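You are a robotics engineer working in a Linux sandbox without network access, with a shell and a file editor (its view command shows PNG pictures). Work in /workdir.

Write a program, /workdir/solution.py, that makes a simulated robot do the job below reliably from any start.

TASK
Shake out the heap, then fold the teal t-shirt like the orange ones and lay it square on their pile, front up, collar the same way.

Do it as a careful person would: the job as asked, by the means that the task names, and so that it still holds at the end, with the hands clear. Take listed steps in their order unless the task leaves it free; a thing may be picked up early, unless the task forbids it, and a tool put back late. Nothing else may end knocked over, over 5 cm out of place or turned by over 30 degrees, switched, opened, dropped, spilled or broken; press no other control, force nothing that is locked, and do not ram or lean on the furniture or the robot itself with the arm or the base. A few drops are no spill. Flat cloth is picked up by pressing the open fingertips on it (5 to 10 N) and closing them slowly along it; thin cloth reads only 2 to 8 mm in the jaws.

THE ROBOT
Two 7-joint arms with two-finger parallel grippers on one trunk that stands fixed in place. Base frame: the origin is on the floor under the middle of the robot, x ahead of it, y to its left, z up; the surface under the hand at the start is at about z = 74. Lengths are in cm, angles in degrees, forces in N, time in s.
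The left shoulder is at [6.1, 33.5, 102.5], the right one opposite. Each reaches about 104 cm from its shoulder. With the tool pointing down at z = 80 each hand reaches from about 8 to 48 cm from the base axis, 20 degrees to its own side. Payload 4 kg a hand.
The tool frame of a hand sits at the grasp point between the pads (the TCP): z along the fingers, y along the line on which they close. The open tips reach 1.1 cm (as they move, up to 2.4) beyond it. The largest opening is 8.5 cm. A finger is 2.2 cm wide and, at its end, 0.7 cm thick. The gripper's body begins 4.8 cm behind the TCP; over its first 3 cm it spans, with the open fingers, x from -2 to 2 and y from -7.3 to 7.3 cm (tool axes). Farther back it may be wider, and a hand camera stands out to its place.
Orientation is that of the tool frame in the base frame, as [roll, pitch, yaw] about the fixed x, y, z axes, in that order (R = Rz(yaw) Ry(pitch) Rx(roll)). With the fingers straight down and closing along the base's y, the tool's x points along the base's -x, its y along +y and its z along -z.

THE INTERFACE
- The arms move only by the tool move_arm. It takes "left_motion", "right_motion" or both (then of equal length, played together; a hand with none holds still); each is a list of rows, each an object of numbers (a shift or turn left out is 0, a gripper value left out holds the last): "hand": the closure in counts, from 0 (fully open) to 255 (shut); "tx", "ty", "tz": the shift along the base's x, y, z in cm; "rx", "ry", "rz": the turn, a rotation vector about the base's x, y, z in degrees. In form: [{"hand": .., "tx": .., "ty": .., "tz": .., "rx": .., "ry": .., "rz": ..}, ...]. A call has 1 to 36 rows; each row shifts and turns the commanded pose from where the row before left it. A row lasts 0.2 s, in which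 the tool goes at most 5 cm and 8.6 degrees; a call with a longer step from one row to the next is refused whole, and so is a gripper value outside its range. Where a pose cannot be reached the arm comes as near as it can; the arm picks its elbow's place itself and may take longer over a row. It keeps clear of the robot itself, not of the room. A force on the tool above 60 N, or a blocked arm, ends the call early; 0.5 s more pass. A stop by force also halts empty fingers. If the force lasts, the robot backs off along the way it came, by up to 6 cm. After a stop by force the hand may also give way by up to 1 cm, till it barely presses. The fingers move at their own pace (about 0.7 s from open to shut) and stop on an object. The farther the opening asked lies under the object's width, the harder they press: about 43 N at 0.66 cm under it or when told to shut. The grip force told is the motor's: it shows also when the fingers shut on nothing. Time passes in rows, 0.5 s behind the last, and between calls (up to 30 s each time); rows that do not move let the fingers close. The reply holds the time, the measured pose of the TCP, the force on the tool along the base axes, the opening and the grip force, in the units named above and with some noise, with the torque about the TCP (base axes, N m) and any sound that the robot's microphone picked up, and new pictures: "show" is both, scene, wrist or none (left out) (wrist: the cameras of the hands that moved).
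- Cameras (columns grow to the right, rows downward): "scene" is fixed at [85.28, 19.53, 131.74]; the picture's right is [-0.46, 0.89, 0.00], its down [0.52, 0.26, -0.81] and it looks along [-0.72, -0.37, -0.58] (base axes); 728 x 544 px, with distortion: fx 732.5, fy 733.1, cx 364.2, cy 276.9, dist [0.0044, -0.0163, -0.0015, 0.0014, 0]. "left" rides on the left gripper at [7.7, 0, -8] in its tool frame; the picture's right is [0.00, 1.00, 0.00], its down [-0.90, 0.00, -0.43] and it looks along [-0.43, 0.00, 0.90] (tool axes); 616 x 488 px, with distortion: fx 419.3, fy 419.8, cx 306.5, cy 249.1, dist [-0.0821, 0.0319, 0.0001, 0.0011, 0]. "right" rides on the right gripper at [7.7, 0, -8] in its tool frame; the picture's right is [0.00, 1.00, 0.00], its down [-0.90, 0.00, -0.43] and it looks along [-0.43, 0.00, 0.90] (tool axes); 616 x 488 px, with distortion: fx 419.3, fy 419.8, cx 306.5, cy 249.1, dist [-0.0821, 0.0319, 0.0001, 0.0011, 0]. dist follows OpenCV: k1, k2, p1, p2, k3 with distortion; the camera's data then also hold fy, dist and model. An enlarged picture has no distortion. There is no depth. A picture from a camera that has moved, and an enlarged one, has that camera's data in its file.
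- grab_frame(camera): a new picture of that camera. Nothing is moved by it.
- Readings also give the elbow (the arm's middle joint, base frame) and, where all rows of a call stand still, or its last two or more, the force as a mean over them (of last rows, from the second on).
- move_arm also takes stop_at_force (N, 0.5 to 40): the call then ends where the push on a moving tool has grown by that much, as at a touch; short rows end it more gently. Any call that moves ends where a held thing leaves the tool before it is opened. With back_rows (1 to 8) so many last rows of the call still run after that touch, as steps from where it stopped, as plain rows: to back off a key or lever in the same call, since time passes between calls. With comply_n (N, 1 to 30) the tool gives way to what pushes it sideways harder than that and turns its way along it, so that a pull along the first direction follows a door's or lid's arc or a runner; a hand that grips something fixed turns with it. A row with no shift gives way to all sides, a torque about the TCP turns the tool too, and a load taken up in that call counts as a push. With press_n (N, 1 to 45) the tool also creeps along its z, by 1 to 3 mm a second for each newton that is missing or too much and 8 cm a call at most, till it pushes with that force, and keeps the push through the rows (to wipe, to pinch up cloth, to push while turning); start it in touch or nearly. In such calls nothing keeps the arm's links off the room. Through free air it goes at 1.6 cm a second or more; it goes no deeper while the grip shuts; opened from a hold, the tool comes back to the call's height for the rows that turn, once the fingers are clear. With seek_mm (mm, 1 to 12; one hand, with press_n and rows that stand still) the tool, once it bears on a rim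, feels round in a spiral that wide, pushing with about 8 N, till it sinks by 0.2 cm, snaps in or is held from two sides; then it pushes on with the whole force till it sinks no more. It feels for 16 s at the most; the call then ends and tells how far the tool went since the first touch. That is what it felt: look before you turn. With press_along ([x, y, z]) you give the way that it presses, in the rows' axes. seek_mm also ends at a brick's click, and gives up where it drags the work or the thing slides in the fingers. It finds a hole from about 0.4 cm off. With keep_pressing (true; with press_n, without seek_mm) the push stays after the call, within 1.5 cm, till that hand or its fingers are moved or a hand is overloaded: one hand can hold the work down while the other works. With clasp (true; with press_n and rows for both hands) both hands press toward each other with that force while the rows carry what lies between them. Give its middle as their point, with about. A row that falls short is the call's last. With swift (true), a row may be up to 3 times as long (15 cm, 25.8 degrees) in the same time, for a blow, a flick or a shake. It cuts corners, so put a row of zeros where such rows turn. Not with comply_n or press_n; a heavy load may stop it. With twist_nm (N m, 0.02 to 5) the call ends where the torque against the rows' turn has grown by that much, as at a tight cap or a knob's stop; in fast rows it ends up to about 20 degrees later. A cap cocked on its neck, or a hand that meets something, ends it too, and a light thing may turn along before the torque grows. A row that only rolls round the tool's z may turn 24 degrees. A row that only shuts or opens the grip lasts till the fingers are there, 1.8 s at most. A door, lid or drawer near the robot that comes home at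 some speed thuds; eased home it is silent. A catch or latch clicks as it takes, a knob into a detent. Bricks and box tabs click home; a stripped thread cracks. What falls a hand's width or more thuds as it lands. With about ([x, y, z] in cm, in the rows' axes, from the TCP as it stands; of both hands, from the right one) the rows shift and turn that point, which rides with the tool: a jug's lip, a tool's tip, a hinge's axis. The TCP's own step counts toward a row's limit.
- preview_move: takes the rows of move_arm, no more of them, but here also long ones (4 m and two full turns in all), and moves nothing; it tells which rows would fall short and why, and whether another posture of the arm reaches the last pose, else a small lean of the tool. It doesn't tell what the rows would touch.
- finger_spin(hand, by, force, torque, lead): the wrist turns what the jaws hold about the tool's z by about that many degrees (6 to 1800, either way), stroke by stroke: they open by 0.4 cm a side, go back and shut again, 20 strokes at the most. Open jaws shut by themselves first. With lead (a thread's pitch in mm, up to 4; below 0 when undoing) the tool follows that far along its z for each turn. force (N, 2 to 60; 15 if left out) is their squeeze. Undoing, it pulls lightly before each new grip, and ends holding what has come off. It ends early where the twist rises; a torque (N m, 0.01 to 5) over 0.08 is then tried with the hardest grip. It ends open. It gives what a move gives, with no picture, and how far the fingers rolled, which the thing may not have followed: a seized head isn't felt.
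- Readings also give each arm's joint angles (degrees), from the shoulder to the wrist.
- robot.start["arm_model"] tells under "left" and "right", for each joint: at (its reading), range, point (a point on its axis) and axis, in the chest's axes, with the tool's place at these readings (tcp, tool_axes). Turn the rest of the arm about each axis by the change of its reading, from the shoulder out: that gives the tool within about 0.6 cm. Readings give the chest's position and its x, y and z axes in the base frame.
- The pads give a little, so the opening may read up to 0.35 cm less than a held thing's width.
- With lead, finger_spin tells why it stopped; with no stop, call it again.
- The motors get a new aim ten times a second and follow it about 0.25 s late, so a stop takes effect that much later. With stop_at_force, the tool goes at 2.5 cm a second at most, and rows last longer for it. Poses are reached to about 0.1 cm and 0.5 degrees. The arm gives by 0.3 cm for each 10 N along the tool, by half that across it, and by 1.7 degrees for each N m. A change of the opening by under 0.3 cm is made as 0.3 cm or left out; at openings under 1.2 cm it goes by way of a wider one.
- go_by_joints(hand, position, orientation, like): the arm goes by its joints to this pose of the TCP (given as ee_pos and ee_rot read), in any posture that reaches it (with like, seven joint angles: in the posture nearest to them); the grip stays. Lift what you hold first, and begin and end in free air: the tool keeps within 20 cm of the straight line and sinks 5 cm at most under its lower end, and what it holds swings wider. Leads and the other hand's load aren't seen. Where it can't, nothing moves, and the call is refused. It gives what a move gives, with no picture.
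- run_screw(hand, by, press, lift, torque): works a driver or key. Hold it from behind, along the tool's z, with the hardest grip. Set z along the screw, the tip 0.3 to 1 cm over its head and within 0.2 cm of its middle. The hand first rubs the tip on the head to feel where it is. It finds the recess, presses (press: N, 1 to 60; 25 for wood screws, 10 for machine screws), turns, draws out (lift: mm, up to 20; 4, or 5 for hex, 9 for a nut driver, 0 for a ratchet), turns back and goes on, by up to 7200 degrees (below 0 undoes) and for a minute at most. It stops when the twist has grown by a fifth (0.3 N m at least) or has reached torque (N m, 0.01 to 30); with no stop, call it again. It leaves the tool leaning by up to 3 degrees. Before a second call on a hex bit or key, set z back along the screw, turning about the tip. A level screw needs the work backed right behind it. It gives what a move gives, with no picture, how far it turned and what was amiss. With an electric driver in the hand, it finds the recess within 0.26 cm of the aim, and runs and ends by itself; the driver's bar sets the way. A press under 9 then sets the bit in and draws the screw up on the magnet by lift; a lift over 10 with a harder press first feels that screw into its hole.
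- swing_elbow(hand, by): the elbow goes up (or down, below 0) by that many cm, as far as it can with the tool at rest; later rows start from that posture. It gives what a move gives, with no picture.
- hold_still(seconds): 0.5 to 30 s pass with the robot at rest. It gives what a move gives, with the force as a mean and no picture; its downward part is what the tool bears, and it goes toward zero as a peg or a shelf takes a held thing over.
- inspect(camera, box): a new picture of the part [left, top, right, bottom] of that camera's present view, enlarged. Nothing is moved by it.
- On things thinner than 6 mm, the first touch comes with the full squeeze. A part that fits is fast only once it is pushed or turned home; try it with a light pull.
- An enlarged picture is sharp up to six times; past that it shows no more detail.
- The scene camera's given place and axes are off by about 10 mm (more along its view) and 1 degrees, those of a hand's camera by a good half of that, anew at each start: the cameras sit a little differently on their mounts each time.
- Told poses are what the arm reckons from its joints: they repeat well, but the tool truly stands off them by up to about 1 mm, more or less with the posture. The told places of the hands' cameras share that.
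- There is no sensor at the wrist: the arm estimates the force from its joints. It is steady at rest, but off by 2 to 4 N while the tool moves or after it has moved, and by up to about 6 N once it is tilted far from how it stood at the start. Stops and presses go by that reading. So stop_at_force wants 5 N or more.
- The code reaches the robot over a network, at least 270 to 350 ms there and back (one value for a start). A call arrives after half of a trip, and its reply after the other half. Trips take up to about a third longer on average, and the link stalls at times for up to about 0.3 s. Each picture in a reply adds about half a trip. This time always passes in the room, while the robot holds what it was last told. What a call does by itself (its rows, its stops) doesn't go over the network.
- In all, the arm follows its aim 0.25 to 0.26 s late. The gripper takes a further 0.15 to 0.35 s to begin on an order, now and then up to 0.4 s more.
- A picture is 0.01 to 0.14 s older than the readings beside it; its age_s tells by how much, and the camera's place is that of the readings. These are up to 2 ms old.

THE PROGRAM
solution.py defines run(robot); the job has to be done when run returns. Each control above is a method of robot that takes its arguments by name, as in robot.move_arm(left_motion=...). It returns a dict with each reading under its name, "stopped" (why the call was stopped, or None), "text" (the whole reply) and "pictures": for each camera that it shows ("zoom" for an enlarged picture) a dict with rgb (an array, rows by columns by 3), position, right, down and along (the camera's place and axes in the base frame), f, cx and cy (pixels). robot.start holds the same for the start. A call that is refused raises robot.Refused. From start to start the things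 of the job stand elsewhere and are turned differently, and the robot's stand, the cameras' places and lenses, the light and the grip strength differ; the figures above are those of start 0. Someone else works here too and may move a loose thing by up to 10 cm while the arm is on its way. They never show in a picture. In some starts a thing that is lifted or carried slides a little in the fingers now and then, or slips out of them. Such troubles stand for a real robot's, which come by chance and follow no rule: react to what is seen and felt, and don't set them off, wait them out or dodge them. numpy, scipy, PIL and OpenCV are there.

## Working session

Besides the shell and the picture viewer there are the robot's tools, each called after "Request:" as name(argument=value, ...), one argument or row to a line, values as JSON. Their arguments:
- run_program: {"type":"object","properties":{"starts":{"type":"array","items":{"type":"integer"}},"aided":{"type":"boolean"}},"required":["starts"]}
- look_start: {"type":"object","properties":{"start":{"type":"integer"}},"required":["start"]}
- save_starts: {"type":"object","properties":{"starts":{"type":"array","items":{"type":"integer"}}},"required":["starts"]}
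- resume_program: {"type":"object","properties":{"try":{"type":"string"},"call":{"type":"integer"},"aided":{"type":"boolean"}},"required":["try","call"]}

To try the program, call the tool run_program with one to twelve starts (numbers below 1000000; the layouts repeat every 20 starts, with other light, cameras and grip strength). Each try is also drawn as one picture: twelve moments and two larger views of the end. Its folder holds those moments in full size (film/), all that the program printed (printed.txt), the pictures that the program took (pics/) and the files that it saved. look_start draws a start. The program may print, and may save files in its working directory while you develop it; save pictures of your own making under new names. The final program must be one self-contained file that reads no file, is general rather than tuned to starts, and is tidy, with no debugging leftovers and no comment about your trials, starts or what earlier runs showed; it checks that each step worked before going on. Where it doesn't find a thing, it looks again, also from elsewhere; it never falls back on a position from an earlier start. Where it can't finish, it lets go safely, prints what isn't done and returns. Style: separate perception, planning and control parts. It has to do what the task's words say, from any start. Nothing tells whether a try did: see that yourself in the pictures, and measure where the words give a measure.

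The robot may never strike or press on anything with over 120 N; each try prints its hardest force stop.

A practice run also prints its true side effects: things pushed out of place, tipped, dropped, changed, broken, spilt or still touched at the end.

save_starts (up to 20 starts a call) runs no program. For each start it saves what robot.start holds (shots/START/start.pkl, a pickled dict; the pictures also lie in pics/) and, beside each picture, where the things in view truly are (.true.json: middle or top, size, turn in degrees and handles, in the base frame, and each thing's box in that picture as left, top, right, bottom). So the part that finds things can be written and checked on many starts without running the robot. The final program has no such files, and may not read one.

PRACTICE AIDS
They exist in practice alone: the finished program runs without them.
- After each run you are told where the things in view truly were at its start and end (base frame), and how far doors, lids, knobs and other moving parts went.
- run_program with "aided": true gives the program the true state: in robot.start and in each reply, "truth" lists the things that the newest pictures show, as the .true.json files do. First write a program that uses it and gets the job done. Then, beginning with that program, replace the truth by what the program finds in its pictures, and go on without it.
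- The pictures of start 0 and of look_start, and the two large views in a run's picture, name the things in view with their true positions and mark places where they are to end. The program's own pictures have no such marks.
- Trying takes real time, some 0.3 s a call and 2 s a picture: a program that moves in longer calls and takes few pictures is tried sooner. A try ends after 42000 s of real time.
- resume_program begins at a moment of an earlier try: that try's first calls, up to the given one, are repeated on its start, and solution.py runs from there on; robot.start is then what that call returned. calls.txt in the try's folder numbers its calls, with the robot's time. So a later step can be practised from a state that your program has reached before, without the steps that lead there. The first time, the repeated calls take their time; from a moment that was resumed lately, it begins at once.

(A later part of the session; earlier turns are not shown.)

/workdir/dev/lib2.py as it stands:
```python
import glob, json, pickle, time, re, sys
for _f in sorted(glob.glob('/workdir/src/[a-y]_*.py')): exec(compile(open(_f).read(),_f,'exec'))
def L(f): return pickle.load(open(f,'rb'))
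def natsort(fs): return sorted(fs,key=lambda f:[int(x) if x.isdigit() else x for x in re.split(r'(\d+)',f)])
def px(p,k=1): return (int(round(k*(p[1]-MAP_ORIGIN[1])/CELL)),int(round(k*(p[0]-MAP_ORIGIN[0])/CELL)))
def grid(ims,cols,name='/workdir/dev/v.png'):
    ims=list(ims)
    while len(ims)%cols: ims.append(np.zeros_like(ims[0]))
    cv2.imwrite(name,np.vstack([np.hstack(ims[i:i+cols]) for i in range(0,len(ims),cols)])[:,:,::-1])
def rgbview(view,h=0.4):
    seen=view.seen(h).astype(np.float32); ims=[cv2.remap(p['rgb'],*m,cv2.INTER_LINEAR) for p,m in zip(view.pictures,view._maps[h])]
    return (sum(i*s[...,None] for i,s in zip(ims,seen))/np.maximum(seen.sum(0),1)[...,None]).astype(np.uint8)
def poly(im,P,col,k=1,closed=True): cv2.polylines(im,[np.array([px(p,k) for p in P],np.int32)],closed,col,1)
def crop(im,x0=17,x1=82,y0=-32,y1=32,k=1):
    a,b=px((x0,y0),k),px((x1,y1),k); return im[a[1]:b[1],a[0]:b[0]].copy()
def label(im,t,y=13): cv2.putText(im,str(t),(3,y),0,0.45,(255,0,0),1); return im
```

View /workdir/dev/v.png

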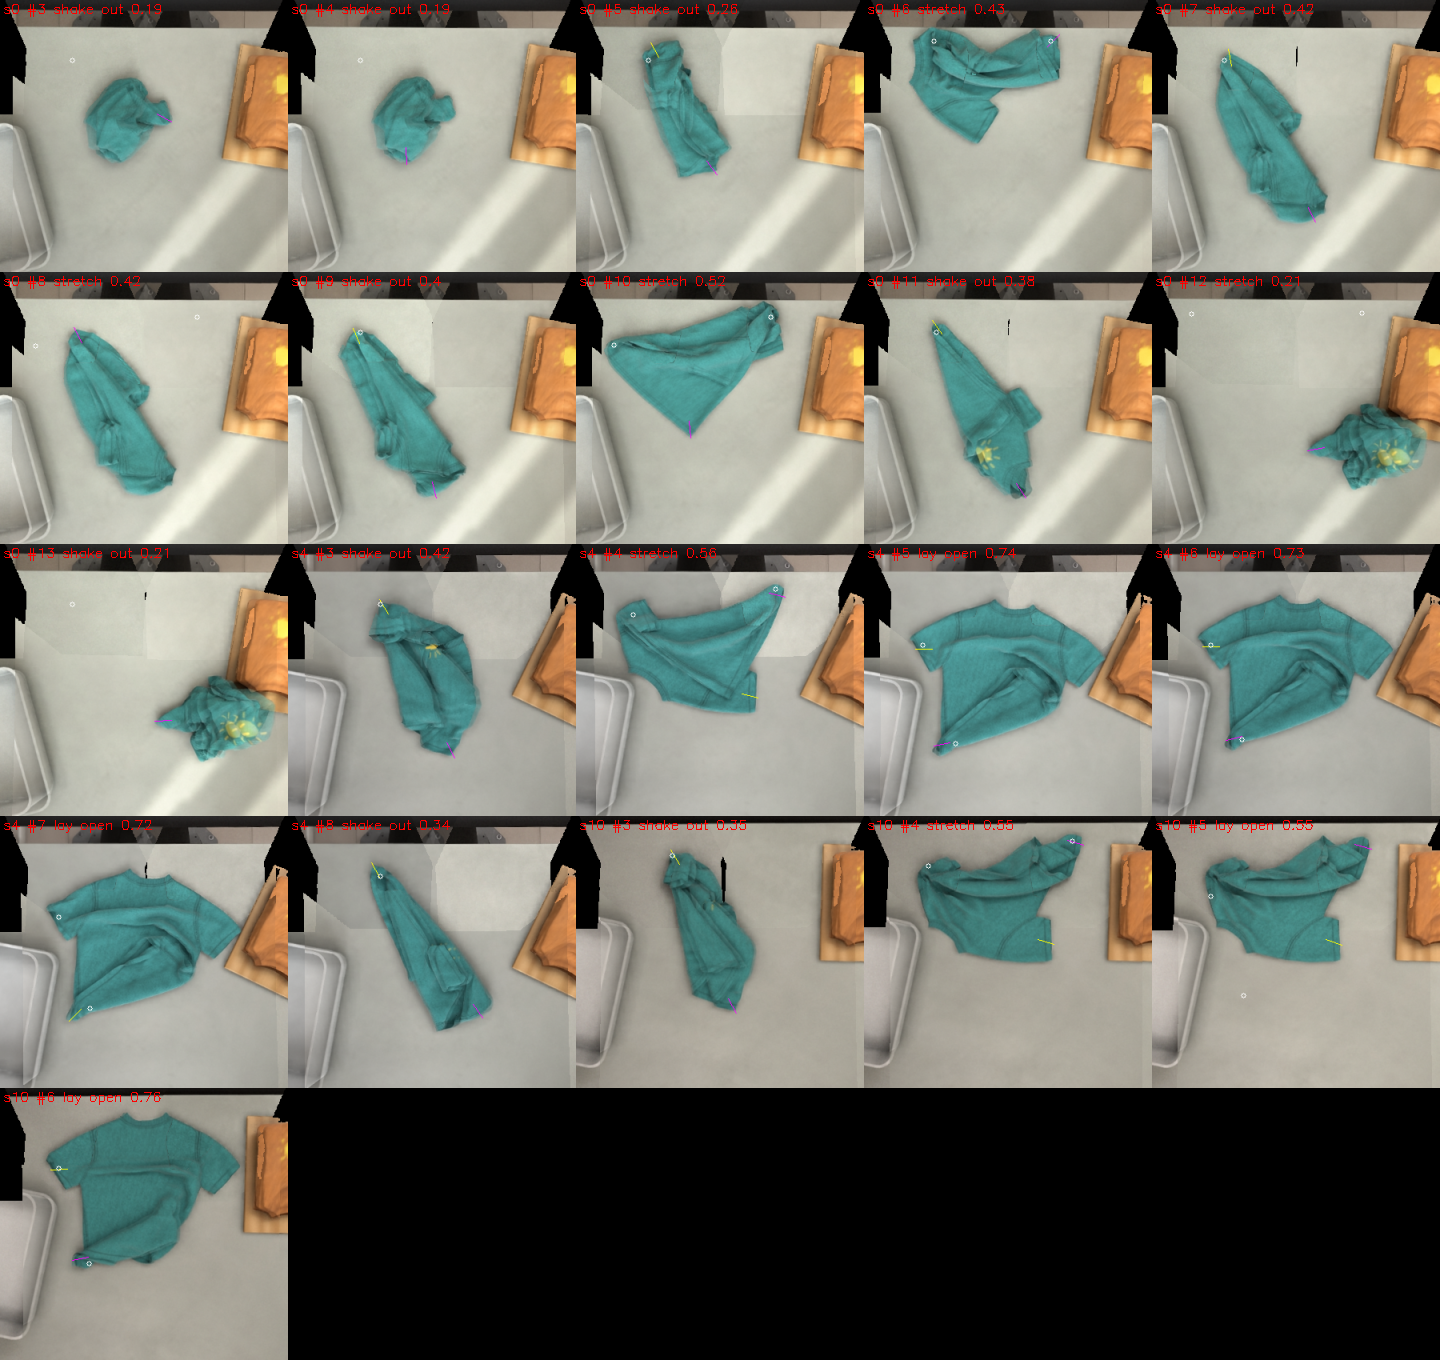

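```bash
cd /workdir; cat dev/mont.py; ls runs/006_start4/pics | grep scene | grep png | tr '\n' ' '; grep -n "" runs/006_start4/calls.txt | sed -n 20,75p | cut -c1-110; sed -n 22,62p runs/006_start4/printed.txt | cut -c1-280
```

```text
import sys, cv2, numpy as np
# usage: mont.py cols width file...
cols=int(sys.argv[1]); w=int(sys.argv[2]); ims=[]
for f in sys.argv[3:]:
    a=cv2.imread(f)
    if a is None: a=np.zeros((488,616,3),np.uint8)
    if not ims: h=int(w*a.shape[0]/a.shape[1])
    a=cv2.resize(a,(w,h),interpolation=cv2.INTER_AREA); cv2.putText(a,f.replace('runs/','').replace('pics/','').replace('.png','')[-34:],(3,14),0,0.45,(0,0,255),1); ims.append(a)
while len(ims)%cols: ims.append(np.zeros_like(ims[0]))
cv2.imwrite('/workdir/dev/v.png',np.vstack([np.hstack(ims[i:i+cols]) for i in range(0,len(ims),cols)]))
000_scene.png 019_scene.png 020_scene.png 021_scene.png 030_scene.png 031_scene.png 032_scene.png 041_scene.png 042_scene.png 051_scene.png 061_scene.png 077_scene.png 078_scene.png 079_scene.png 20:20 80.4 s move_arm
21:21 84.4 s move_arm
22:22 88.3 s move_arm
23:23 92.8 s move_arm
24:24 94.6 s move_arm
25:25 96.5 s move_arm
26:26 99.5 s move_arm
27:27 101.2 s preview_move
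28:28 108.4 s move_arm
29:29 110.8 s move_arm
30:30 119.9 s move_arm
31:31 122.2 s move_arm
32:32 124.7 s move_arm
33:33 126.7 s move_arm
34:34 132.1 s move_arm
35:35 133.7 s preview_move
36:36 141.3 s move_arm
37:37 143.7 s move_arm
38:38 151.8 s move_arm
39:39 153.2 s move_arm
40:40 154.8 s move_arm
41:41 156.8 s move_arm
42:42 162.1 s move_arm
43:43 163.7 s preview_move
44:44 171.3 s move_arm
45:45 174.1 s move_arm
46:46 182.3 s move_arm
47:47 183.4 s move_arm
48:48 185.0 s move_arm
49:49 187.1 s move_arm
50:50 188.7 s move_arm
51:51 189.8 s move_arm
52:52 190.8 s move_arm
53:53 192.1 s move_arm
54:54 193.0 s move_arm
55:55 194.3 s move_arm
56:56 200.1 s move_arm
57:57 202.0 s preview_move
58:58 206.8 s move_arm
59:59 209.0 s move_arm
60:60 212.7 s move_arm
61:61 216.9 s move_arm
62:62 222.4 s move_arm
63:63 223.9 s move_arm
64:64 226.1 s move_arm
65:65 230.2 s move_arm
66:66 231.5 s preview_move
67:67 237.1 s move_arm
68:68 240.3 s move_arm
69:69 242.4 s move_arm
70:70 244.3 s move_arm
71:71 247.4 s move_arm
72:72 248.9 s preview_move
73:73 253.6 s move_arm
74:74 255.4 s move_arm
75:75 257.2 s move_arm
   t=77.5 real=833 n=20 {} None | l [68.4, 4.4, 77.6] F[-1.5, -0.4, 0.7] w3.45 g0.1 q7=29.0 el[43, 21, 118] | r [32.6, -12.2, 77.7] F[0.3, -1.3, -1.1] w3.4 g0.1 q7=-115.6 el[26, -23, 138] |
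   t=80.4 real=875 n=2 {'press_n': 7.0} None | r [32.6, -12.2, 76.8] F[-0.6, -1.3, 6.1] w0.2 g37.0 q7=-116.0 el[27, -22, 137] | l [68.6, 4.4, 76.8] F[-0.3, 1.5, 5.6] w0.2 g36.5 q7=28.9 el[44, 21, 117] |
   t=84.4 real=931 n=15 {'show': 'scene'} None | l [59.2, 19.6, 122.8] F[-0.8, 0.9, 1.1] w0.2 g36.8 q7=-29.2 el[26, 31, 140] | r [65.2, -16.4, 122.8] F[-0.2, 0.5, -2.0] w0.2 g36.5 q7=-6.3 el[29, -32, 138] |
   t=88.3 real=973 n=5 {'swift': True, 'show': 'scene'} None | r [65.3, -16.5, 122.8] F[-0.3, -0.7, -1.3] w0.2 g36.5 q7=-3.3 el[29, -30, 138] | l [59.2, 19.7, 122.8] F[-0.3, 1.8, -0.2] w0.2 g37.1 q7=-29.3 el[25, 31, 140] |
   t=92.8 real=1030 n=17 {'show': 'scene'} None | l [28.2, 13.8, 77.3] F[-1.9, 2.4, 0.9] w0.2 g36.9 q7=-68.6 el[24, 21, 139] | r [34.5, -21.8, 77.3] F[1.8, -0.2, -0.5] w0.2 g37.5 q7=-27.1 el[28, -29, 138] |
   t=94.6 real=1050 n=1 {} None | r [34.5, -21.8, 77.3] F[1.8, -0.1, -0.6] w3.0 g0.0 q7=-27.0 el[28, -29, 138] | l [28.2, 13.8, 77.3] F[-2.0, 2.3, 0.6] w3.0 g0.1 q7=-68.5 el[24, 21, 139] |
   t=96.5 real=1071 n=6 {} None | l [27.5, 16.7, 89.3] F[-1.6, 1.1, 1.4] w3.0 g0.0 q7=-55.0 el[13, 31, 144] | r [35.3, -24.7, 89.3] F[0.3, 0.5, -2.2] w3.0 g0.0 q7=-9.1 el[16, -35, 143] |
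   t=99.5 real=1074 n=11 {'show': 'wrist'} None | l [47.0, 15.0, 125.9] F[-1.2, 1.4, 1.4] w8.53 g0.1 q7=-32.8 el[10, 32, 144] | r [47.0, -15.0, 126.0] F[-0.5, -1.0, -2.5] w8.53 g0.1 q7=-33.8 el[10, -33, 144] |
LOOK 4 active 56 {'own_corners': [[53.5, 3.1, 75.0], [29.2, 15.7, 74.2], [59.1, 7.4, 74.1], [31.7, -20.0, 74.1]], 'neck': [51.6, -17.6, 74.2], 'lies_open': 0.56, 'top_z': 78.2}
   fit 105 share 0.44 extra 7 frame [ 52.7 -18.2] 141
DO lay open {'right': ([54.9, 7.4, 76.3, 164.9, 0.0, 0.0], [42.2, -21.4, 77.3, 17.8, 0.0, 0.0]), 'left': ([29.7, 14.2, 76.3, -15.1, 0.0, 0.0], [66.8, -13.1, 77.3, -162.2, 8.0, -8.0])}
   t=108.4 real=1087 n=32 {} None | l [29.6, 14.1, 77.4] F[-0.6, 1.2, 0.7] w4.2 g0.0 q7=-39.8 el[25, 22, 139] | r [55.0, 7.4, 77.2] F[-0.2, 0.7, -1.2] w4.25 g0.0 q7=99.0 el[43, -20, 118] |
   t=110.8 real=1120 n=2 {'press_n': 7.0} None | r [55.0, 7.5, 76.7] F[-0.3, -1.1, 6.3] w0.2 g36.7 q7=98.9 el[43, -20, 118] | l [29.7, 14.1, 77.0] F[-0.1, 1.9, 5.5] w0.25 g36.9 q7=-40.1 el[25, 22, 138] |
   t=119.9 real=1243 n=36 {'show': 'scene'} None | l [64.6, -5.7, 88.2] F[-0.5, 1.9, 2.1] w0.25 g37.1 q7=121.8 el[39, 15, 122] | r [39.7, -13.7, 87.7] F[0.5, -0.9, -2.1] w0.2 g36.3 q7=-29.7 el[25, -32, 140] |
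   t=122.2 real=1273 n=6 {'show': 'scene'} None | l [66.9, -13.0, 77.3] F[-1.0, 2.6, 3.6] w0.25 g36.9 q7=119.6 el[40, 12, 115] | r [42.2, -21.4, 76.8] F[0.4, 1.4, 0.8] w0.2 g36.2 q7=-27.9 el[32, -33, 135] |
   t=124.7 real=1305 n=1 {} None | r [42.2, -21.5, 76.7] F[0.6, 0.6, -0.8] w3.0 g0.0 q7=-28.0 el[32, -33, 135] | l [66.9, -13.1, 77.1] F[-0.2, 1.5, 3.4] w3.05 g0.1 q7=119.6 el[40, 12, 115] |
   t=126.7 real=1324 n=6 {} None | l [67.4, -15.8, 89.0] F[-1.0, 0.4, -0.7] w3.05 g0.1 q7=118.1 el[38, 13, 121] | r [43.1, -24.3, 89.3] F[0.7, 0.0, -1.9] w3.0 g0.1 q7=-13.1 el[23, -37, 141] |
   t=132.1 real=1335 n=23 {'show': 'wrist'} None | l [47.0, 15.0, 126.1] F[-0.2, 1.7, 1.9] w8.53 g0.0 q7=-29.6 el[9, 31, 144] | r [47.0, -15.0, 126.0] F[0.3, -0.2, -2.2] w8.53 g0.0 q7=-35.9 el[11, -34, 144] |
LOOK 5 active 83 {'own_corners': [[51.2, 3.9, 76.9], [67.0, -17.7, 75.9], [39.7, -23.8, 74.1], [45.1, 22.4, 75.4]], 'neck': [33.0, 0.7, 74.2], 'lies_open': 0.74, 'top_z': 78.5}
   fit 136 share 0.62 extra 10 frame [31.3  1.5] -6
DO lay open {'right': ([43.2, -21.2, 76.3, 178.3, 0.0, 0.0], [42.2, -21.4, 77.3, 178.4, 0.0, 0.0]), 'left': ([66.9, -16.6, 76.1, 10.5, 22.0, 0.0], [65.8, -13.5, 77.3, 17.8, 8.0, -6.0])}
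   t=141.3 real=1346 n=34 {} None | l [66.9, -16.7, 77.2] F[0.0, 1.3, 1.6] w4.25 g0.2 q7=-58.7 el[33, 3, 115] | r [43.1, -21.3, 77.2] F[0.7, -0.1, -1.6] w4.25 g0.1 q7=119.4 el[34, -38, 133] |
   t=143.7 real=1372 n=2 {'press_n': 7.0} None | r [43.2, -21.3, 76.6] F[-1.3, -1.4, 6.6] w0.2 g37.0 q7=118.5 el[35, -38, 133] | l [67.2, -16.8, 77.0] F[-1.4, 1.4, 5.5] w0.33 g36.7 q7=-58.7 el[33, 3, 115] |
   t=151.8 real=1467 n=36 {'show': 'scene'} None | l [65.1, -11.7, 79.4] F[-0.1, 0.9, 1.3] w0.33 g37.2 q7=-55.6 el[37, 8, 117] | r [41.6, -19.5, 79.5] F[1.1, 0.6, -1.4] w0.2 g37.2 q7=118.6 el[33, -38, 134] |
   t=153.2 real=1485 n=2 {} None | l [65.7, -13.4, 77.0] F[0.9, 2.2, 3.0] w0.33 g36.3 q7=-54.8 el[38, 8, 116] | r [42.1, -21.4, 77.0] F[0.0, 0.2, -1.4] w0.2 g36.8 q7=115.8 el[34, -38, 133] |
   t=154.8 real=1504 n=1 {} None | r [42.1, -21.4, 77.0] F[0.3, 0.1, -1.4] w3.0 g0.1 q7=115.8 el[34, -38, 133] | l [65.6, -13.5, 77.0] F[1.0, 0.9, 3.9] w3.0 g0.0 q7=-54.6 el[38, 8, 115] |
   t=156.8 real=1524 n=6 {} None | l [66.4, -16.2, 88.9] F[-0.2, 1.1, 0.1] w3.0 g0.1 q7=-57.7 el[34, 8, 122] | r [43.2, -24.4, 89.3] F[0.4, -0.7, -1.2] w3.0 g0.1 q7=130.0 el[25, -42, 139] |
   t=162.1 real=1530 n=23 {'show': 'wrist'} None | l [46.9, 14.9, 126.0] F[-0.4, 2.0, 1.7] w8.53 g0.0 q7=-31.3 el[9, 32, 144] | r [47.1, -14.9, 126.0] F[0.7, 0.0, -1.3] w8.53 g0.0 q7=-36.9 el[11, -34, 144] |
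LOOK 6 active 108 {'own_corners': [[49.5, 3.8, 76.8], [65.5, -16.9, 76.2], [39.3, -24.1, 74.2], [42.2, 23.4, 74.6]], 'neck': [31.7, 0.1, 74.2], 'lies_open': 0.73, 'top_z': 78.1}
   fit 139 share 0.63 extra 10 frame [30.   0.6] -3
DO lay open {'right': ([42.6, -21.3, 76.3, 178.4, 0.0, 0.0], [42.2, -21.4, 77.3, 178.4, 0.0, 0.0]), 'left': ([65.4, -15.7, 76.2, 13.8, 18.0, 2.0], [65.1, -13.7, 77.3, 17.8, 6.0, -8.0])}
   t=171.3 real=1542 n=34 {} None | l [65.5, -15.6, 77.2] F[-1.2, 1.1, 0.8] w4.25 g0.1 q7=-61.1 el[34, 4, 115] | r [42.6, -21.4, 77.3] F[0.8, 0.7, -1.0] w4.15 g0.1 q7=114.7 el[34, -39, 133] |
   t=174.1 real=1574 n=2 {'press_n': 7.0} None | r [42.6, -21.4, 76.6] F[-0.5, -0.5, 7.0] w0.2 g36.8 q7=113.7 el[35, -38, 133] | l [65.8, -15.6, 77.0] F[-1.9, 1.4, 6.8] w0.35 g36.3 q7=-60.9 el[34, 4, 115] |
   t=182.3 real=1681 n=36 {'show': 'scene'} None | l [64.8, -12.7, 78.1] F[-1.3, 1.7, 2.9] w0.35 g36.5 q7=-53.7 el[38, 10, 117] | r [41.8, -20.5, 78.2] F[1.3, -0.5, -2.0] w0.2 g36.8 q7=113.7 el[34, -40, 133] |
   t=183.4 real=1697 n=1 {} None | l [65.1, -13.6, 77.1] F[0.1, 2.9, 4.8] w0.35 g36.7 q7=-53.8 el[38, 9, 116] | r [42.1, -21.4, 77.0] F[0.5, 0.7, -0.8] w0.2 g36.4 q7=112.4 el[35, -40, 132] |
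   t=185.0 real=1716 n=1 {} None | r [42.2, -21.4, 77.0] F[0.2, -0.2, -1.5] w3.0 g0.0 q7=112.2 el[35, -40, 132] | l [65.1, -13.6, 77.0] F[-0.6, 1.4, 5.1] w3.05 g0.1 q7=-53.8 el[38, 9, 116] |
   t=187.1 real=1734 n=6 {} stopped in row 6 (right hand): the arm was blocked; the commanded pose is now the measured one | l [65.1, -15.9, 81.9] F[-0.7, 1.8, -3.9] w3.05 g0.0 q7=-56.0 el[36, 9, 119] | r [43.1, -23.9, 85.4] F[0.5, 1.1, -2.0] w3.0 g0.0 q7=122.1 el[28, -43, 137] |
lay open: stopped in row 6 (right hand): the arm was blocked; the commanded pose is now the measured one
   t=188.7 real=1735 n=1 {} None | l [65.6, -16.4, 85.0] F[-0.5, 2.6, 0.6] w4.55 g0.1 q7=-55.9 el[36, 9, 120] | r [43.1, -24.0, 85.4] F[1.0, 0.0, -2.1] w4.47 g0.0 q7=122.0 el[28, -43, 137] |
   t=189.8 real=1736 n=3 {} stopped in row 2 (right hand): the arm was blocked; the commanded pose is now the measured one | l [65.2, -16.0, 83.9] F[-1.2, 1.9, -2.5] w4.55 g0.0 q7=-56.0 el[36, 9, 119] | r [42.9, -23.6, 87.1] F[1.0, 0.6, -2.1] w4.47 g0.0 q7=123.5 el[27, -43, 137] 
   t=190.8 real=1737 n=1 {} None | l [65.6, -16.4, 86.6] F[-0.5, 1.4, 0.6] w4.55 g0.3 q7=-56.0 el[36, 9, 120] | r [42.9, -23.6, 87.1] F[1.1, 0.1, -0.4] w4.47 g0.1 q7=123.6 el[27, -43, 137] |
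```

```bash
cd /workdir; ls runs/006_start10/pics | grep scene | grep png | tr '\n' ' '; ls runs/006_start4/film; python dev/mont.py 3 500 runs/006_start4/pics/{020,021,030,031,032,041}_scene.png $(ls runs/006_start10/pics/*scene.png | sed -n 5,10p)
```

```text
000_scene.png 019_scene.png 020_scene.png 021_scene.png 030_scene.png 031_scene.png 032_scene.png 050_scene.png 051_scene.png 090_scene.png 105_scene.png 149_scene.png 00_0s.png
01_31s.png
02_51s.png
03_71s.png
04_93s.png
05_120s.png
06_152s.png
07_182s.png
08_217s.png
09_268s.png
10_316s.png
11_387s.png
```

View /workdir/dev/v.png

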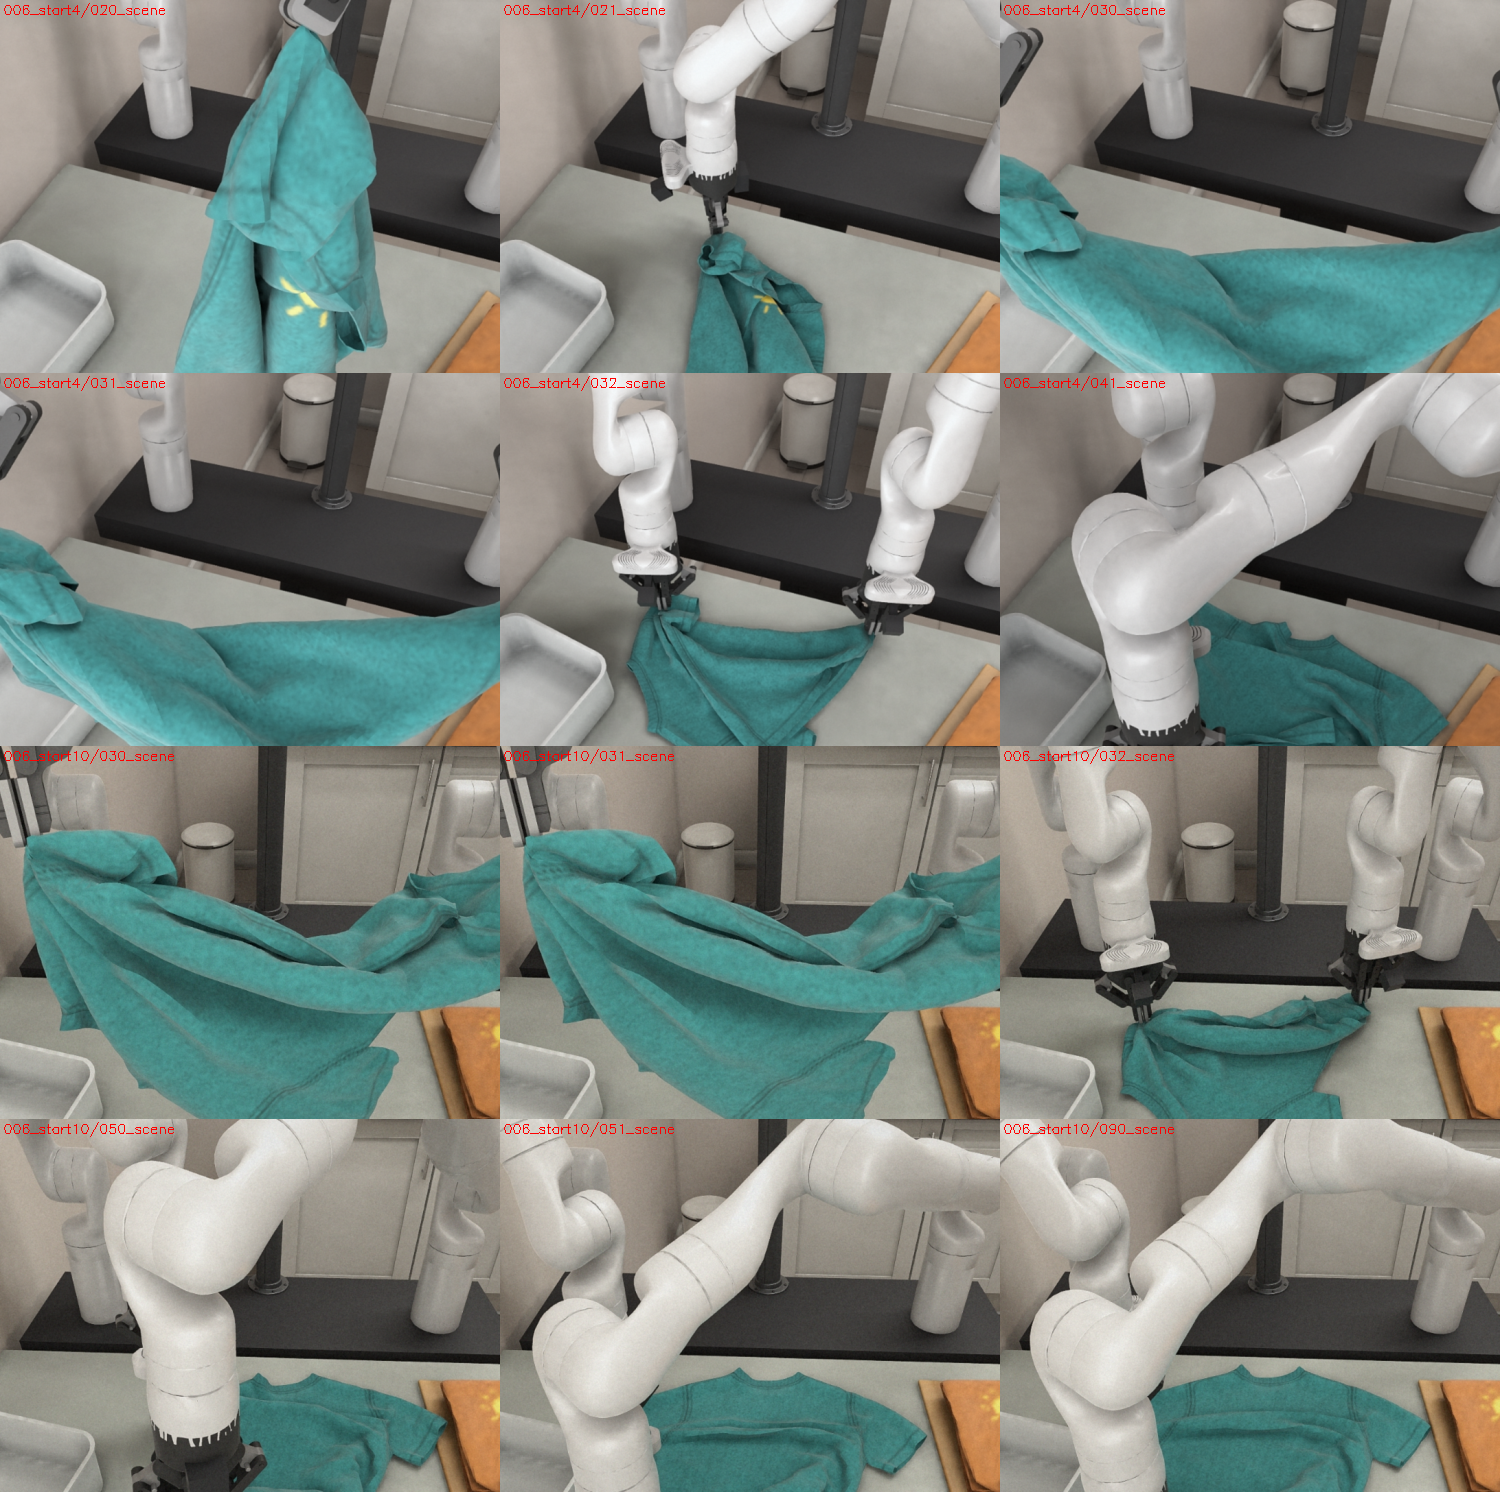

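```bash
cd /workdir; cat dev/e3.py | cut -c1-260; cat dev/common.py | cut -c1-260; ls runs/004_start0; cat dev/t_fit.py | cut -c1-260
```

```text
def fling(b, d, y0, lay):
    """both hands hold: stretch to d, shake, lay toward the robot"""
    pl, pr = b.pos("left"), b.pos("right")
    def two(x, z, tilt, n=1): return {s: (np.array([x, y0 + SG[s] * d / 2, z]), ori(-SG[s] * 10, tilt), None, n) for s in SIDES}
    def play(ws, **kw): return b.path(**{s: [w[s] for w in ws] for s in SIDES}, **kw)
    up = {s: (b.pos(s) + [0, 0, 10], None, None) for s in SIDES}
    play([up, two(62, 128, 42)], show="both"); keep(b, f"hung{b.n}")
    if lay == 0:
        sh = [{"tz": -12}, {"tz": 12}] * 2 + [{}]
    else:
        sh = [{"tx": -12}, {"tx": 12}] * 2 + [{}]
    b.rows(left=sh, right=sh, swift=True)
    play([two(76, 118, 45), two(68, 106, 35), two(31, 78, 0, 12)], show="both"); keep(b, f"low{b.n}")
    b.path(**{s: [(None, None, 60, 1), (b.pos(s) + [-1.5, 0, 1], None, 60, 2), (b.pos(s) + [0, 0, 12], None, 0), look_pose(s)] for s in SIDES}, show="both")
    keep(b, f"laid{b.n}")
def run(robot):
    b = Bot(robot); start = int(os.getcwd().split("start")[-1]); mode = start % 3; tang = (start // 3) % 2
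    b.A = {s: Arm(robot.start, s) for s in SIDES}
    keep(b, "cal0"); home(b)
    for i, (p, az, tilt) in enumerate([((48, 20, 106), -55, 10), ((52, 18, 108), 50, 0), ((48, 20, 116), -20, 40)]):
        b.path(**{s: [(np.array(p) * [1, SG[s], 1], ori(az * SG[s], tilt), 0)] for s in SIDES}); b.rows(left=[{}], right=[{}], show="wrist"); keep(b, f"cal{i+1}")
    r = b.path(**{s: [look_pose(s), (None, None, None)] for s in SIDES}, show="both"); keep(b, "cal4")
    P = pts_of(cloth_mask(r["pictures"], 1, True)); c = P.mean(0)
    dirs = unit(np.array([[1, 0], [0, -1], [-1, 0], [0, 1]][start % 4]))
    tip = P[np.argmax(np.linalg.norm(P - c, axis=1) + 0.3 * (P - c) @ dirs)]; u = unit(c - tip)
    b.path(left=[([45, 30, 122], ori(0, 20), 0)])
    if not pinch(b, {"right": (tip + 1.5 * u, ang(u) + 90 * tang)}, mode): print("MISS"); return
    top = np.array([60, 2, 138.]); p = b.pos("right")
    b.path(right=[(p + [0, 0, 14], None, None), (top, ori(azim("right", top), 58), None)])
    b.rows(right=[{"tz": -12}, {"tz": 12}] * 2 + [{}], swift=True, show="scene")
    a, e = np.array([68, 8, 122.]), np.array([30, -25, 81.])
    r = b.path(right=[(a, ori(azim("right", a), 45), None), (e, ori(azim("right", e), 0), None), (None, None, None)],
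               left=[(None, None, 0), ([48, 20, 122], ori(0, 20), 0), ([52, 6, 120], ori(0, 22), 0)], show="both"); keep(b, "trail")
    P = pts_of(cloth_mask({"left": r["pictures"]["left"]}, 0.7))
    tip = P[np.argmax(np.linalg.norm(P - e[:2], axis=1))]; u = unit(P[np.linalg.norm(P - tip, axis=1) < 5].mean(0) - tip)
    g = tip + 1.5 * u
    if not pinch(b, {"left": (g, ang(u) + 90 * tang)}, mode): print("MISS"); return
    d = np.linalg.norm(b.pos("left") - b.pos("right")); print("span", d)
    fling(b, d, -1, start % 2)
    for it in range(2):
        t = teal_truth(b); m = cloth_mask(b.last["pictures"]); P = pts_of(m)
        dist = cv2.distanceTransform(m.astype(np.uint8), cv2.DIST_L2, 5) * RES
        C = np.array(t["own_corners"])[:, :2]
        cost = [dist[int((c[0] - X0) / RES), int((c[1] - Y0) / RES)] + 0.02 * (np.linalg.norm(P - c, axis=1) < 5).sum() * RES ** 2 + 3 * (np.sort(np.linalg.norm(C - c, axis=1))[1] < 4) for c in C]
        opts = [(cost[0] + cost[1] + 0.5, 0, 1, 26), (cost[2] + cost[3], 2, 3, 43.5), (cost[0] + cost[3] + 3, 0, 3, 33), (cost[1] + cost[2] + 3, 1, 2, 33)]
        opts = [o for o in opts if np.linalg.norm(C[o[1]] - C[o[2]]) > 17]
        if not opts: return
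        _, i, j, d = min(opts); print("oracle", cost, i, j)
        if C[i][1] - 0.3 * C[i][0] < C[j][1] - 0.3 * C[j][0]: i, j = j, i
        g = {}
        for s, k in (("left", i), ("right", j)):
            u = unit(P[np.linalg.norm(P - C[k], axis=1) < 5].mean(0) - C[k]); g[s] = (C[k] + 1.3 * u, ang(u) + 90 * tang)
        if not pinch(b, g, mode): print("MISS"); return
        fling(b, d, -1, start % 2)
    b.call("hold_still", seconds=2); b.call("hold_still", seconds=2)
    print("\n" * 3000)
SG = {"left": 1, "right": -1}
def azim(side, p): return np.degrees(np.arctan2(p[1] - 33 * SG[side], p[0] - 6))
def wrap(a, h=180): return (a + h) % (2 * h) - h
def unit(v): return np.asarray(v, float) / (np.linalg.norm(v) + 1e-9)
def ang(v): return np.degrees(np.arctan2(v[1], v[0]))
def dirv(a): return np.array([np.cos(np.radians(a)), np.sin(np.radians(a))])
def P3(p, z): return np.array([p[0], p[1], z], float)
def look_pose(side): return (np.array([47, 15 * SG[side], 126.]), ori(0, 25), 0)
def teal_truth(b):
    for t in b.last.get("truth", []):
        if "teal" in t["name"]: return t
def home(b):
    q0 = np.array([12, 10, -12, 65, 10, 80, -20.])
    for s in SIDES:
        p, R, _ = look_pose(s); p = p + [0, 8 * SG[s], -4]
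        q, e = b.A[s].ik(p, R, q0, pref=q0)
        b.call("go_by_joints", hand=s, position=p.tolist(), orientation=Rot.from_matrix(R).as_euler("xyz", degrees=True).tolist(), like=q.tolist())
def keep(b, name):
    b.save(f"{name}", {k: v for k, v in b.last.items() if k != "text"})
def cloth_mask(pics, z=0.3, both=False):
    ms = [topview(pics[s], teal(pics[s]["rgb"]), TABLE + z) for s in SIDES if s in pics]
    m = biggest(np.min(ms, 0) if both else np.max(ms, 0))
    cs, _ = cv2.findContours(m.astype(np.uint8), cv2.RETR_EXTERNAL, cv2.CHAIN_APPROX_NONE)
    out = np.zeros(m.shape, np.uint8); cv2.drawContours(out, cs, -1, 1, -1)
    return out > 0
def grip_ori(side, p, a):
    az = azim(side, p); r = np.hypot(p[0] - 6, p[1] - 33 * SG[side])
    tilt = np.clip((r - 66) * 1.8, 0, 30)
    return ori(az, tilt, wrap(a - 90 - az, 90))
def pinch(b, g, mode, hand0=130, force=7):
    """g: side -> (xy, angle)"""
    Rs = {s: grip_ori(s, *g[s]) for s in g}
    b.path(**{s: [(P3(g[s][0], 86), Rs[s], hand0), (P3(g[s][0], 76.9), Rs[s], hand0)] for s in g})
    if mode == 0: rows = [{}] + [{"hand": int(h), "tx": 0.02 * (-1) ** i} for i, h in enumerate(np.linspace(hand0, 255, 6)[1:])] + [{}]
    elif mode == 1: rows = [{}, {"hand": 255}]
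    else: rows = [{}, {"hand": 195}, {"hand": 255}]
    r = b.rows(**{s: rows for s in g}, press_n=force, show="wrist")
    return all(r[s + "_gripper_width"] > 0.08 for s in g)
cal0.pkl
cal1.pkl
cal2.pkl
cal3.pkl
cal4.pkl
calls.txt
film
film.png
hung18.pkl
hung24.pkl
hung30.pkl
laid21.pkl
laid27.pkl
laid33.pkl
low20.pkl
low26.pkl
low32.pkl
pics
printed.txt
solution.py
trail.pkl
exec(open('/workdir/dev/lib2.py').read())
M=L('/workdir/dev/mounts004.pkl'); ims=[]
for f in natsort(glob.glob('/workdir/runs/004_start*/laid*.pkl')):
    s=int(re.search(r'start(\d+)',f).group(1)); m=M[s]; r=L(f)
    if len([a for a in SIDES if a in r['pictures']])<2: continue
    v=Overhead([remounted(r['pictures'][a],m[a]) for a in SIDES]); c=find_cloth(v)
    if c is None: continue
    t0=time.time(); fit=ShirtFit.best(c); dt=time.time()-t0
    im=rgbview(v); poly(im,fit.frame.to_world(SHIRT_OUTLINE),(255,0,255))
    sh=[]
    for fl in (1,-1):
        o=fit.flank(fl)
        if o: poly(im,o[0],(255,255,0)); sh.append(round(o[1],1))
    for t,a in find_hem_corners(c): poly(im,[t,t+3*direction(a)],(255,0,0))
    im=cv2.resize(crop(im,17,82,-32,32),None,fx=0.72,fy=0.72,interpolation=cv2.INTER_AREA)
    ims.append(label(label(im,f"{s}:{f.split('laid')[1][:-4]} {fit.score:.0f} {sh}"),f"{c.area:.0f} {np.mean(fit.gaps<1.6):.2f}",28))
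grid(ims,6)
```

```bash
cd /workdir; grep -h "oracle" runs/004_start{0,1,2,3,4,5,6,7,8,9,10,11}/printed.txt | sed 's/.*\]//' | tr '\n' ','; for s in 0 1 2 3 4 5 6 7 8 9 10 11; do echo -n "$s:"; grep -h "oracle" runs/004_start$s/printed.txt | sed 's/.*\]//' | tr '\n' ','; echo; done; python dev/t_fit.py
```

```text
 0 1, 0 1, 2 3, 0 1, 0 1, 0 1, 2 3, 2 3, 0 1, 2 3, 2 3, 2 3, 1 2, 2 3, 2 3, 1 2, 0 1, 0 3, 2 3, 2 3, 2 3, 1 2, 2 3, 2 3,0: 0 1, 0 1,
1: 2 3, 0 1,
2: 0 1, 0 1,
3: 2 3, 2 3,
4: 0 1, 2 3,
5: 2 3, 2 3,
6: 1 2, 2 3,
7: 2 3, 1 2,
8: 0 1, 0 3,
9: 2 3, 2 3,
10: 2 3, 1 2,
11: 2 3, 2 3,
```

View /workdir/dev/v.png

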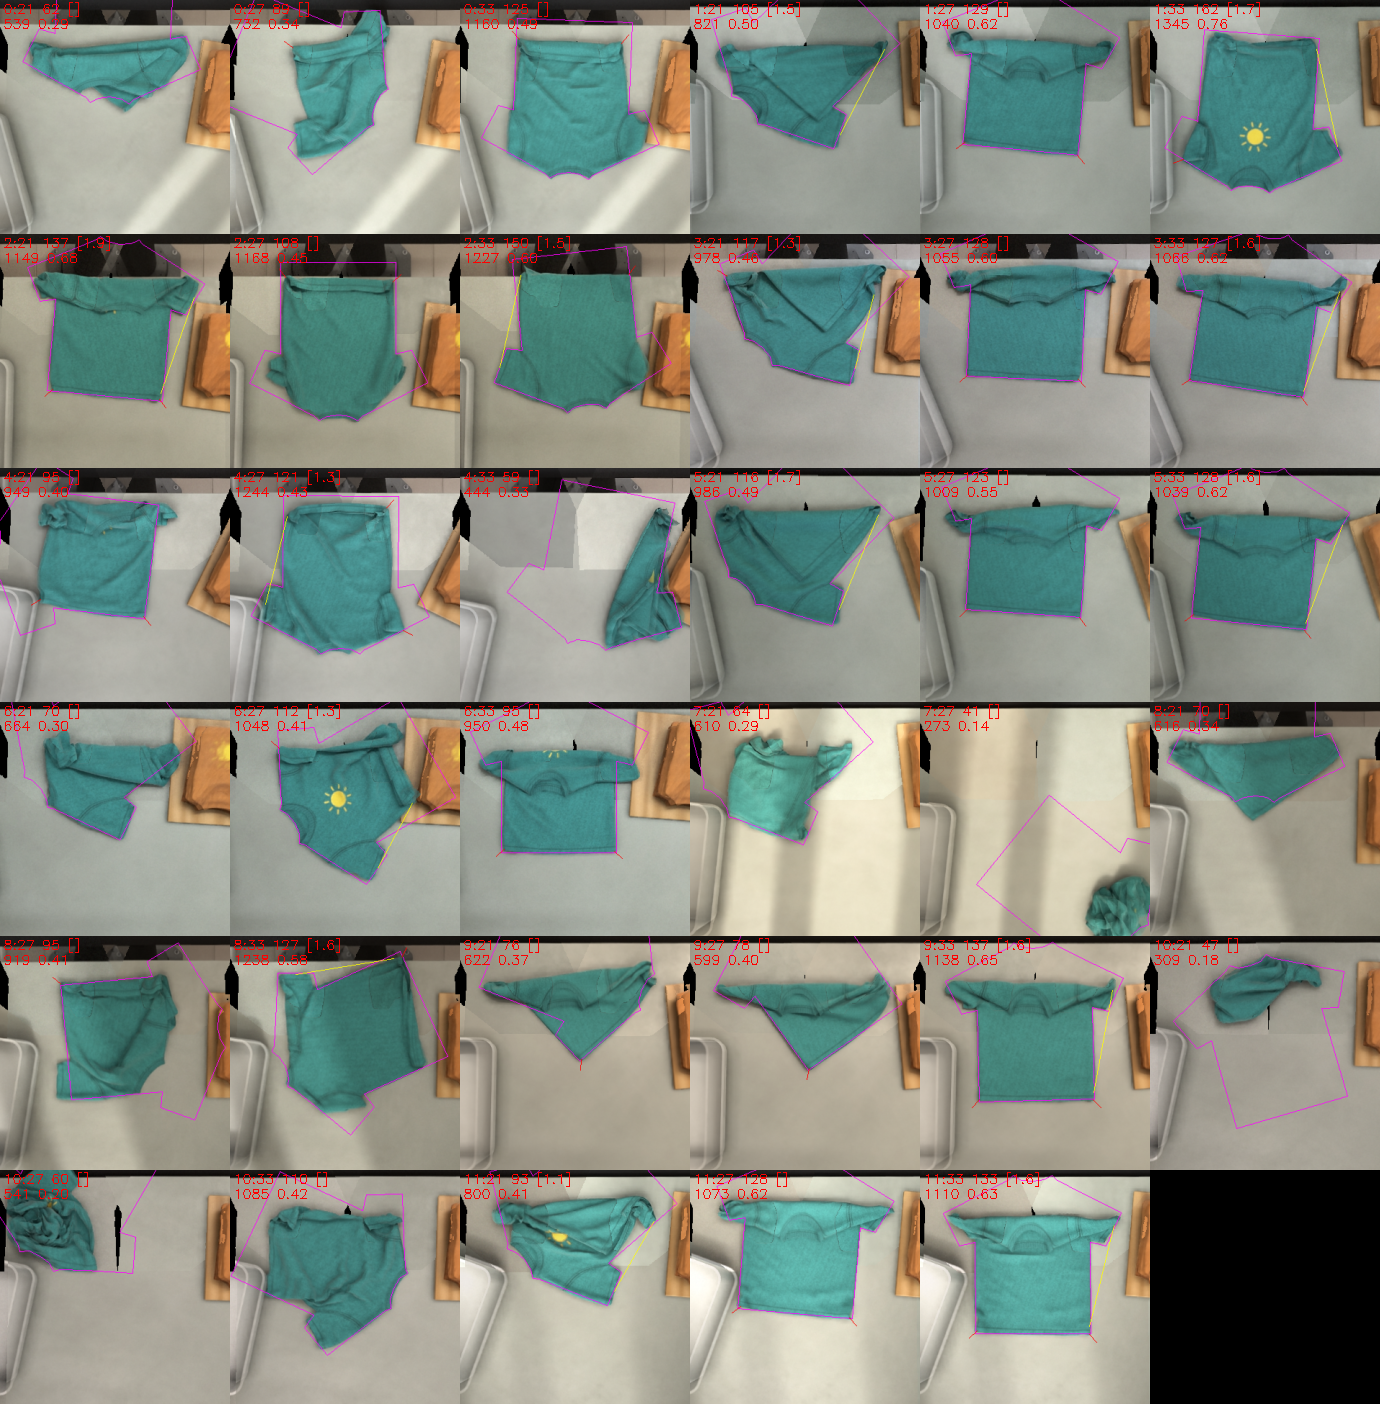

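```bash
cd /workdir; which gcc g++ cc clang; python - <<'EOF'
import re,glob,numpy as np
R=[]
for f in glob.glob('runs/00[56]_start*/printed.txt'):
    for l in open(f):
        for m in re.finditer(r'([lr]) \[([^\]]*)\] F\S+ \S+ \S+ w\S+ g\S+ q7=(\S+) el\[([^\]]*)\]',l):
            R.append([m[1]=='r',*map(float,m[2].split(',')),float(m[3]),*map(float,m[4].split(','))])
R=np.array(R); r=R[R[:,0]==1]
print(len(r)); r=np.unique(r.round(),axis=0); r=r[np.argsort(r[:,6])]
print(r[:40,1:].astype(int))
EOF
grep -n "blocked" runs/006_start10/printed.txt | cut -c1-330 | head -8; sed -n 1,5p runs/006_start4/pics/043_left.json | cut -c1-600; ls runs/006_start4/pics | sed -n 80,100p | tr '\n' ' '
```

```text
1404
[[ 37 -22  82 110  30 -43 135]
 [ 37 -22  81 108  31 -43 135]
 [ 37 -22  94 128  20 -43 141]
 [ 38 -24  81 110  30 -43 135]
 [ 38 -24  81 109  30 -43 135]
 [ 38 -22  94 110  19 -43 141]
 [ 38 -23  83 112  29 -43 136]
 [ 38 -23  83 113  28 -43 137]
 [ 38 -23  80 107  31 -43 135]
 [ 38 -24  82 111  29 -43 136]
 [ 38 -24  81 110  30 -43 136]
 [ 38 -24  80 106  31 -43 134]
 [ 38 -24  80 106  31 -43 135]
 [ 38 -24  80 108  31 -43 135]
 [ 41 -22 112  25  10 -43 143]
 [ 38 -22  94 127  21 -43 141]
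 [ 43 -24  87 124  27 -43 137]
 [ 43 -24  85 122  28 -43 137]
 [ 43 -23  89 126  26 -43 138]
 [ 43 -23  89 125  26 -43 138]
 [ 43 -23  91 128  25 -43 139]
 [ 37 -23  84 114  28 -43 137]
 [ 37 -22  90 122  23 -42 140]
 [ 38 -22  92 116  21 -42 141]
 [ 38 -22  94 119  20 -42 141]
 [ 38 -22  97  97  16 -42 142]
 [ 39 -23 109  43   8 -42 144]
 [ 39 -24 109  44   8 -42 144]
 [ 38 -22  94 109  19 -42 141]
 [ 38 -22  90 122  23 -42 140]
 [ 37 -22  94 126  20 -42 141]
 [ 38 -23  97  96  15 -42 143]
 [ 37 -22  90 123  23 -42 140]
 [ 43 -24  89 130  25 -42 139]
 [ 38 -24  89 -25  21 -41 141]
 [ 37 -21  77 102  34 -40 133]
 [ 37 -20  78 105  33 -40 134]
 [ 42 -21  77 112  35 -40 132]
 [ 42 -20  78 114  34 -40 133]
 [ 37 -21  77 103  34 -40 133]]
52:   t=160.7 real=1272 n=34 {} stopped in row 11 (right hand): the arm was blocked (upper arm on something outside); the commanded pose is now the measured one | l [54.4, 7.4, 111.8] F[0.5, -0.9, -0.4] w4.2 g0.0 q7=-31.0 el[17, 21, 141] | r [40.6, -21.7, 112.0] F[2.7, -0.3, 0.2] w4.24 g0.0 q7=24.8 el[10, -43, 143] |
53:lay open: stopped in row 11 (right hand): the arm was blocked (upper arm on something outside); the commanded pose is now the measured one
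60:   t=173.0 real=1284 n=34 {} stopped in row 13 (right hand): the arm was blocked (upper arm on something outside); the commanded pose is now the measured one | l [56.4, 5.5, 108.4] F[-1.4, -2.6, 0.0] w4.24 g0.1 q7=-32.4 el[20, 19, 140] | r [38.9, -23.5, 108.6] F[1.6, -0.4, 0.1] w4.24 g0.1 q7=44.2 el[8, -42, 144] |
61:lay open: stopped in row 13 (right hand): the arm was blocked (upper arm on something outside); the commanded pose is now the measured one
68:   t=186.6 real=1296 n=34 {} stopped in row 21 (right hand): the arm was blocked (upper arm on something outside); the commanded pose is now the measured one | l [58.4, -8.1, 96.4] F[-0.6, -0.6, -0.4] w4.2 g0.0 q7=-45.0 el[27, 9, 130] | r [37.8, -22.4, 96.7] F[0.3, -0.1, -0.6] w4.24 g0.1 q7=96.8 el[16, -42, 142] |
69:lay open: stopped in row 21 (right hand): the arm was blocked (upper arm on something outside); the commanded pose is now the measured one
76:   t=202.2 real=1311 n=34 {} stopped in row 25 (right hand): the arm was blocked (upper arm on something outside); the commanded pose is now the measured one | l [59.3, -13.6, 91.4] F[-1.4, -2.1, -2.4] w4.2 g0.1 q7=-50.8 el[31, 6, 123] | r [37.7, -21.6, 92.0] F[1.3, -0.8, -0.1] w4.2 g0.2 q7=116.5 el[21, -42, 141] |
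77:lay open: stopped in row 25 (right hand): the arm was blocked (upper arm on something outside); the commanded pose is now the measured one
082_right.png 089_left.json 089_left.png 089_right.json 089_right.png 096_left.json 096_left.png 096_right.json 096_right.png 103_left.json 103_left.png 103_right.json 103_right.png 110_left.json 110_left.png 110_right.json 110_right.png 117_left.json 117_left.png 117_right.json 117_right.png which: no gcc in (/usr/local/sbin:/usr/local/bin:/usr/sbin:/usr/bin:/sbin:/bin)
which: no g++ in (/usr/local/sbin:/usr/local/bin:/usr/sbin:/usr/bin:/sbin:/bin)
which: no cc in (/usr/local/sbin:/usr/local/bin:/usr/sbin:/usr/bin:/sbin:/bin)
which: no clang in (/usr/local/sbin:/usr/local/bin:/usr/sbin:/usr/bin:/sbin:/bin)
sed: can't read runs/006_start4/pics/043_left.json: No such file or directory
```

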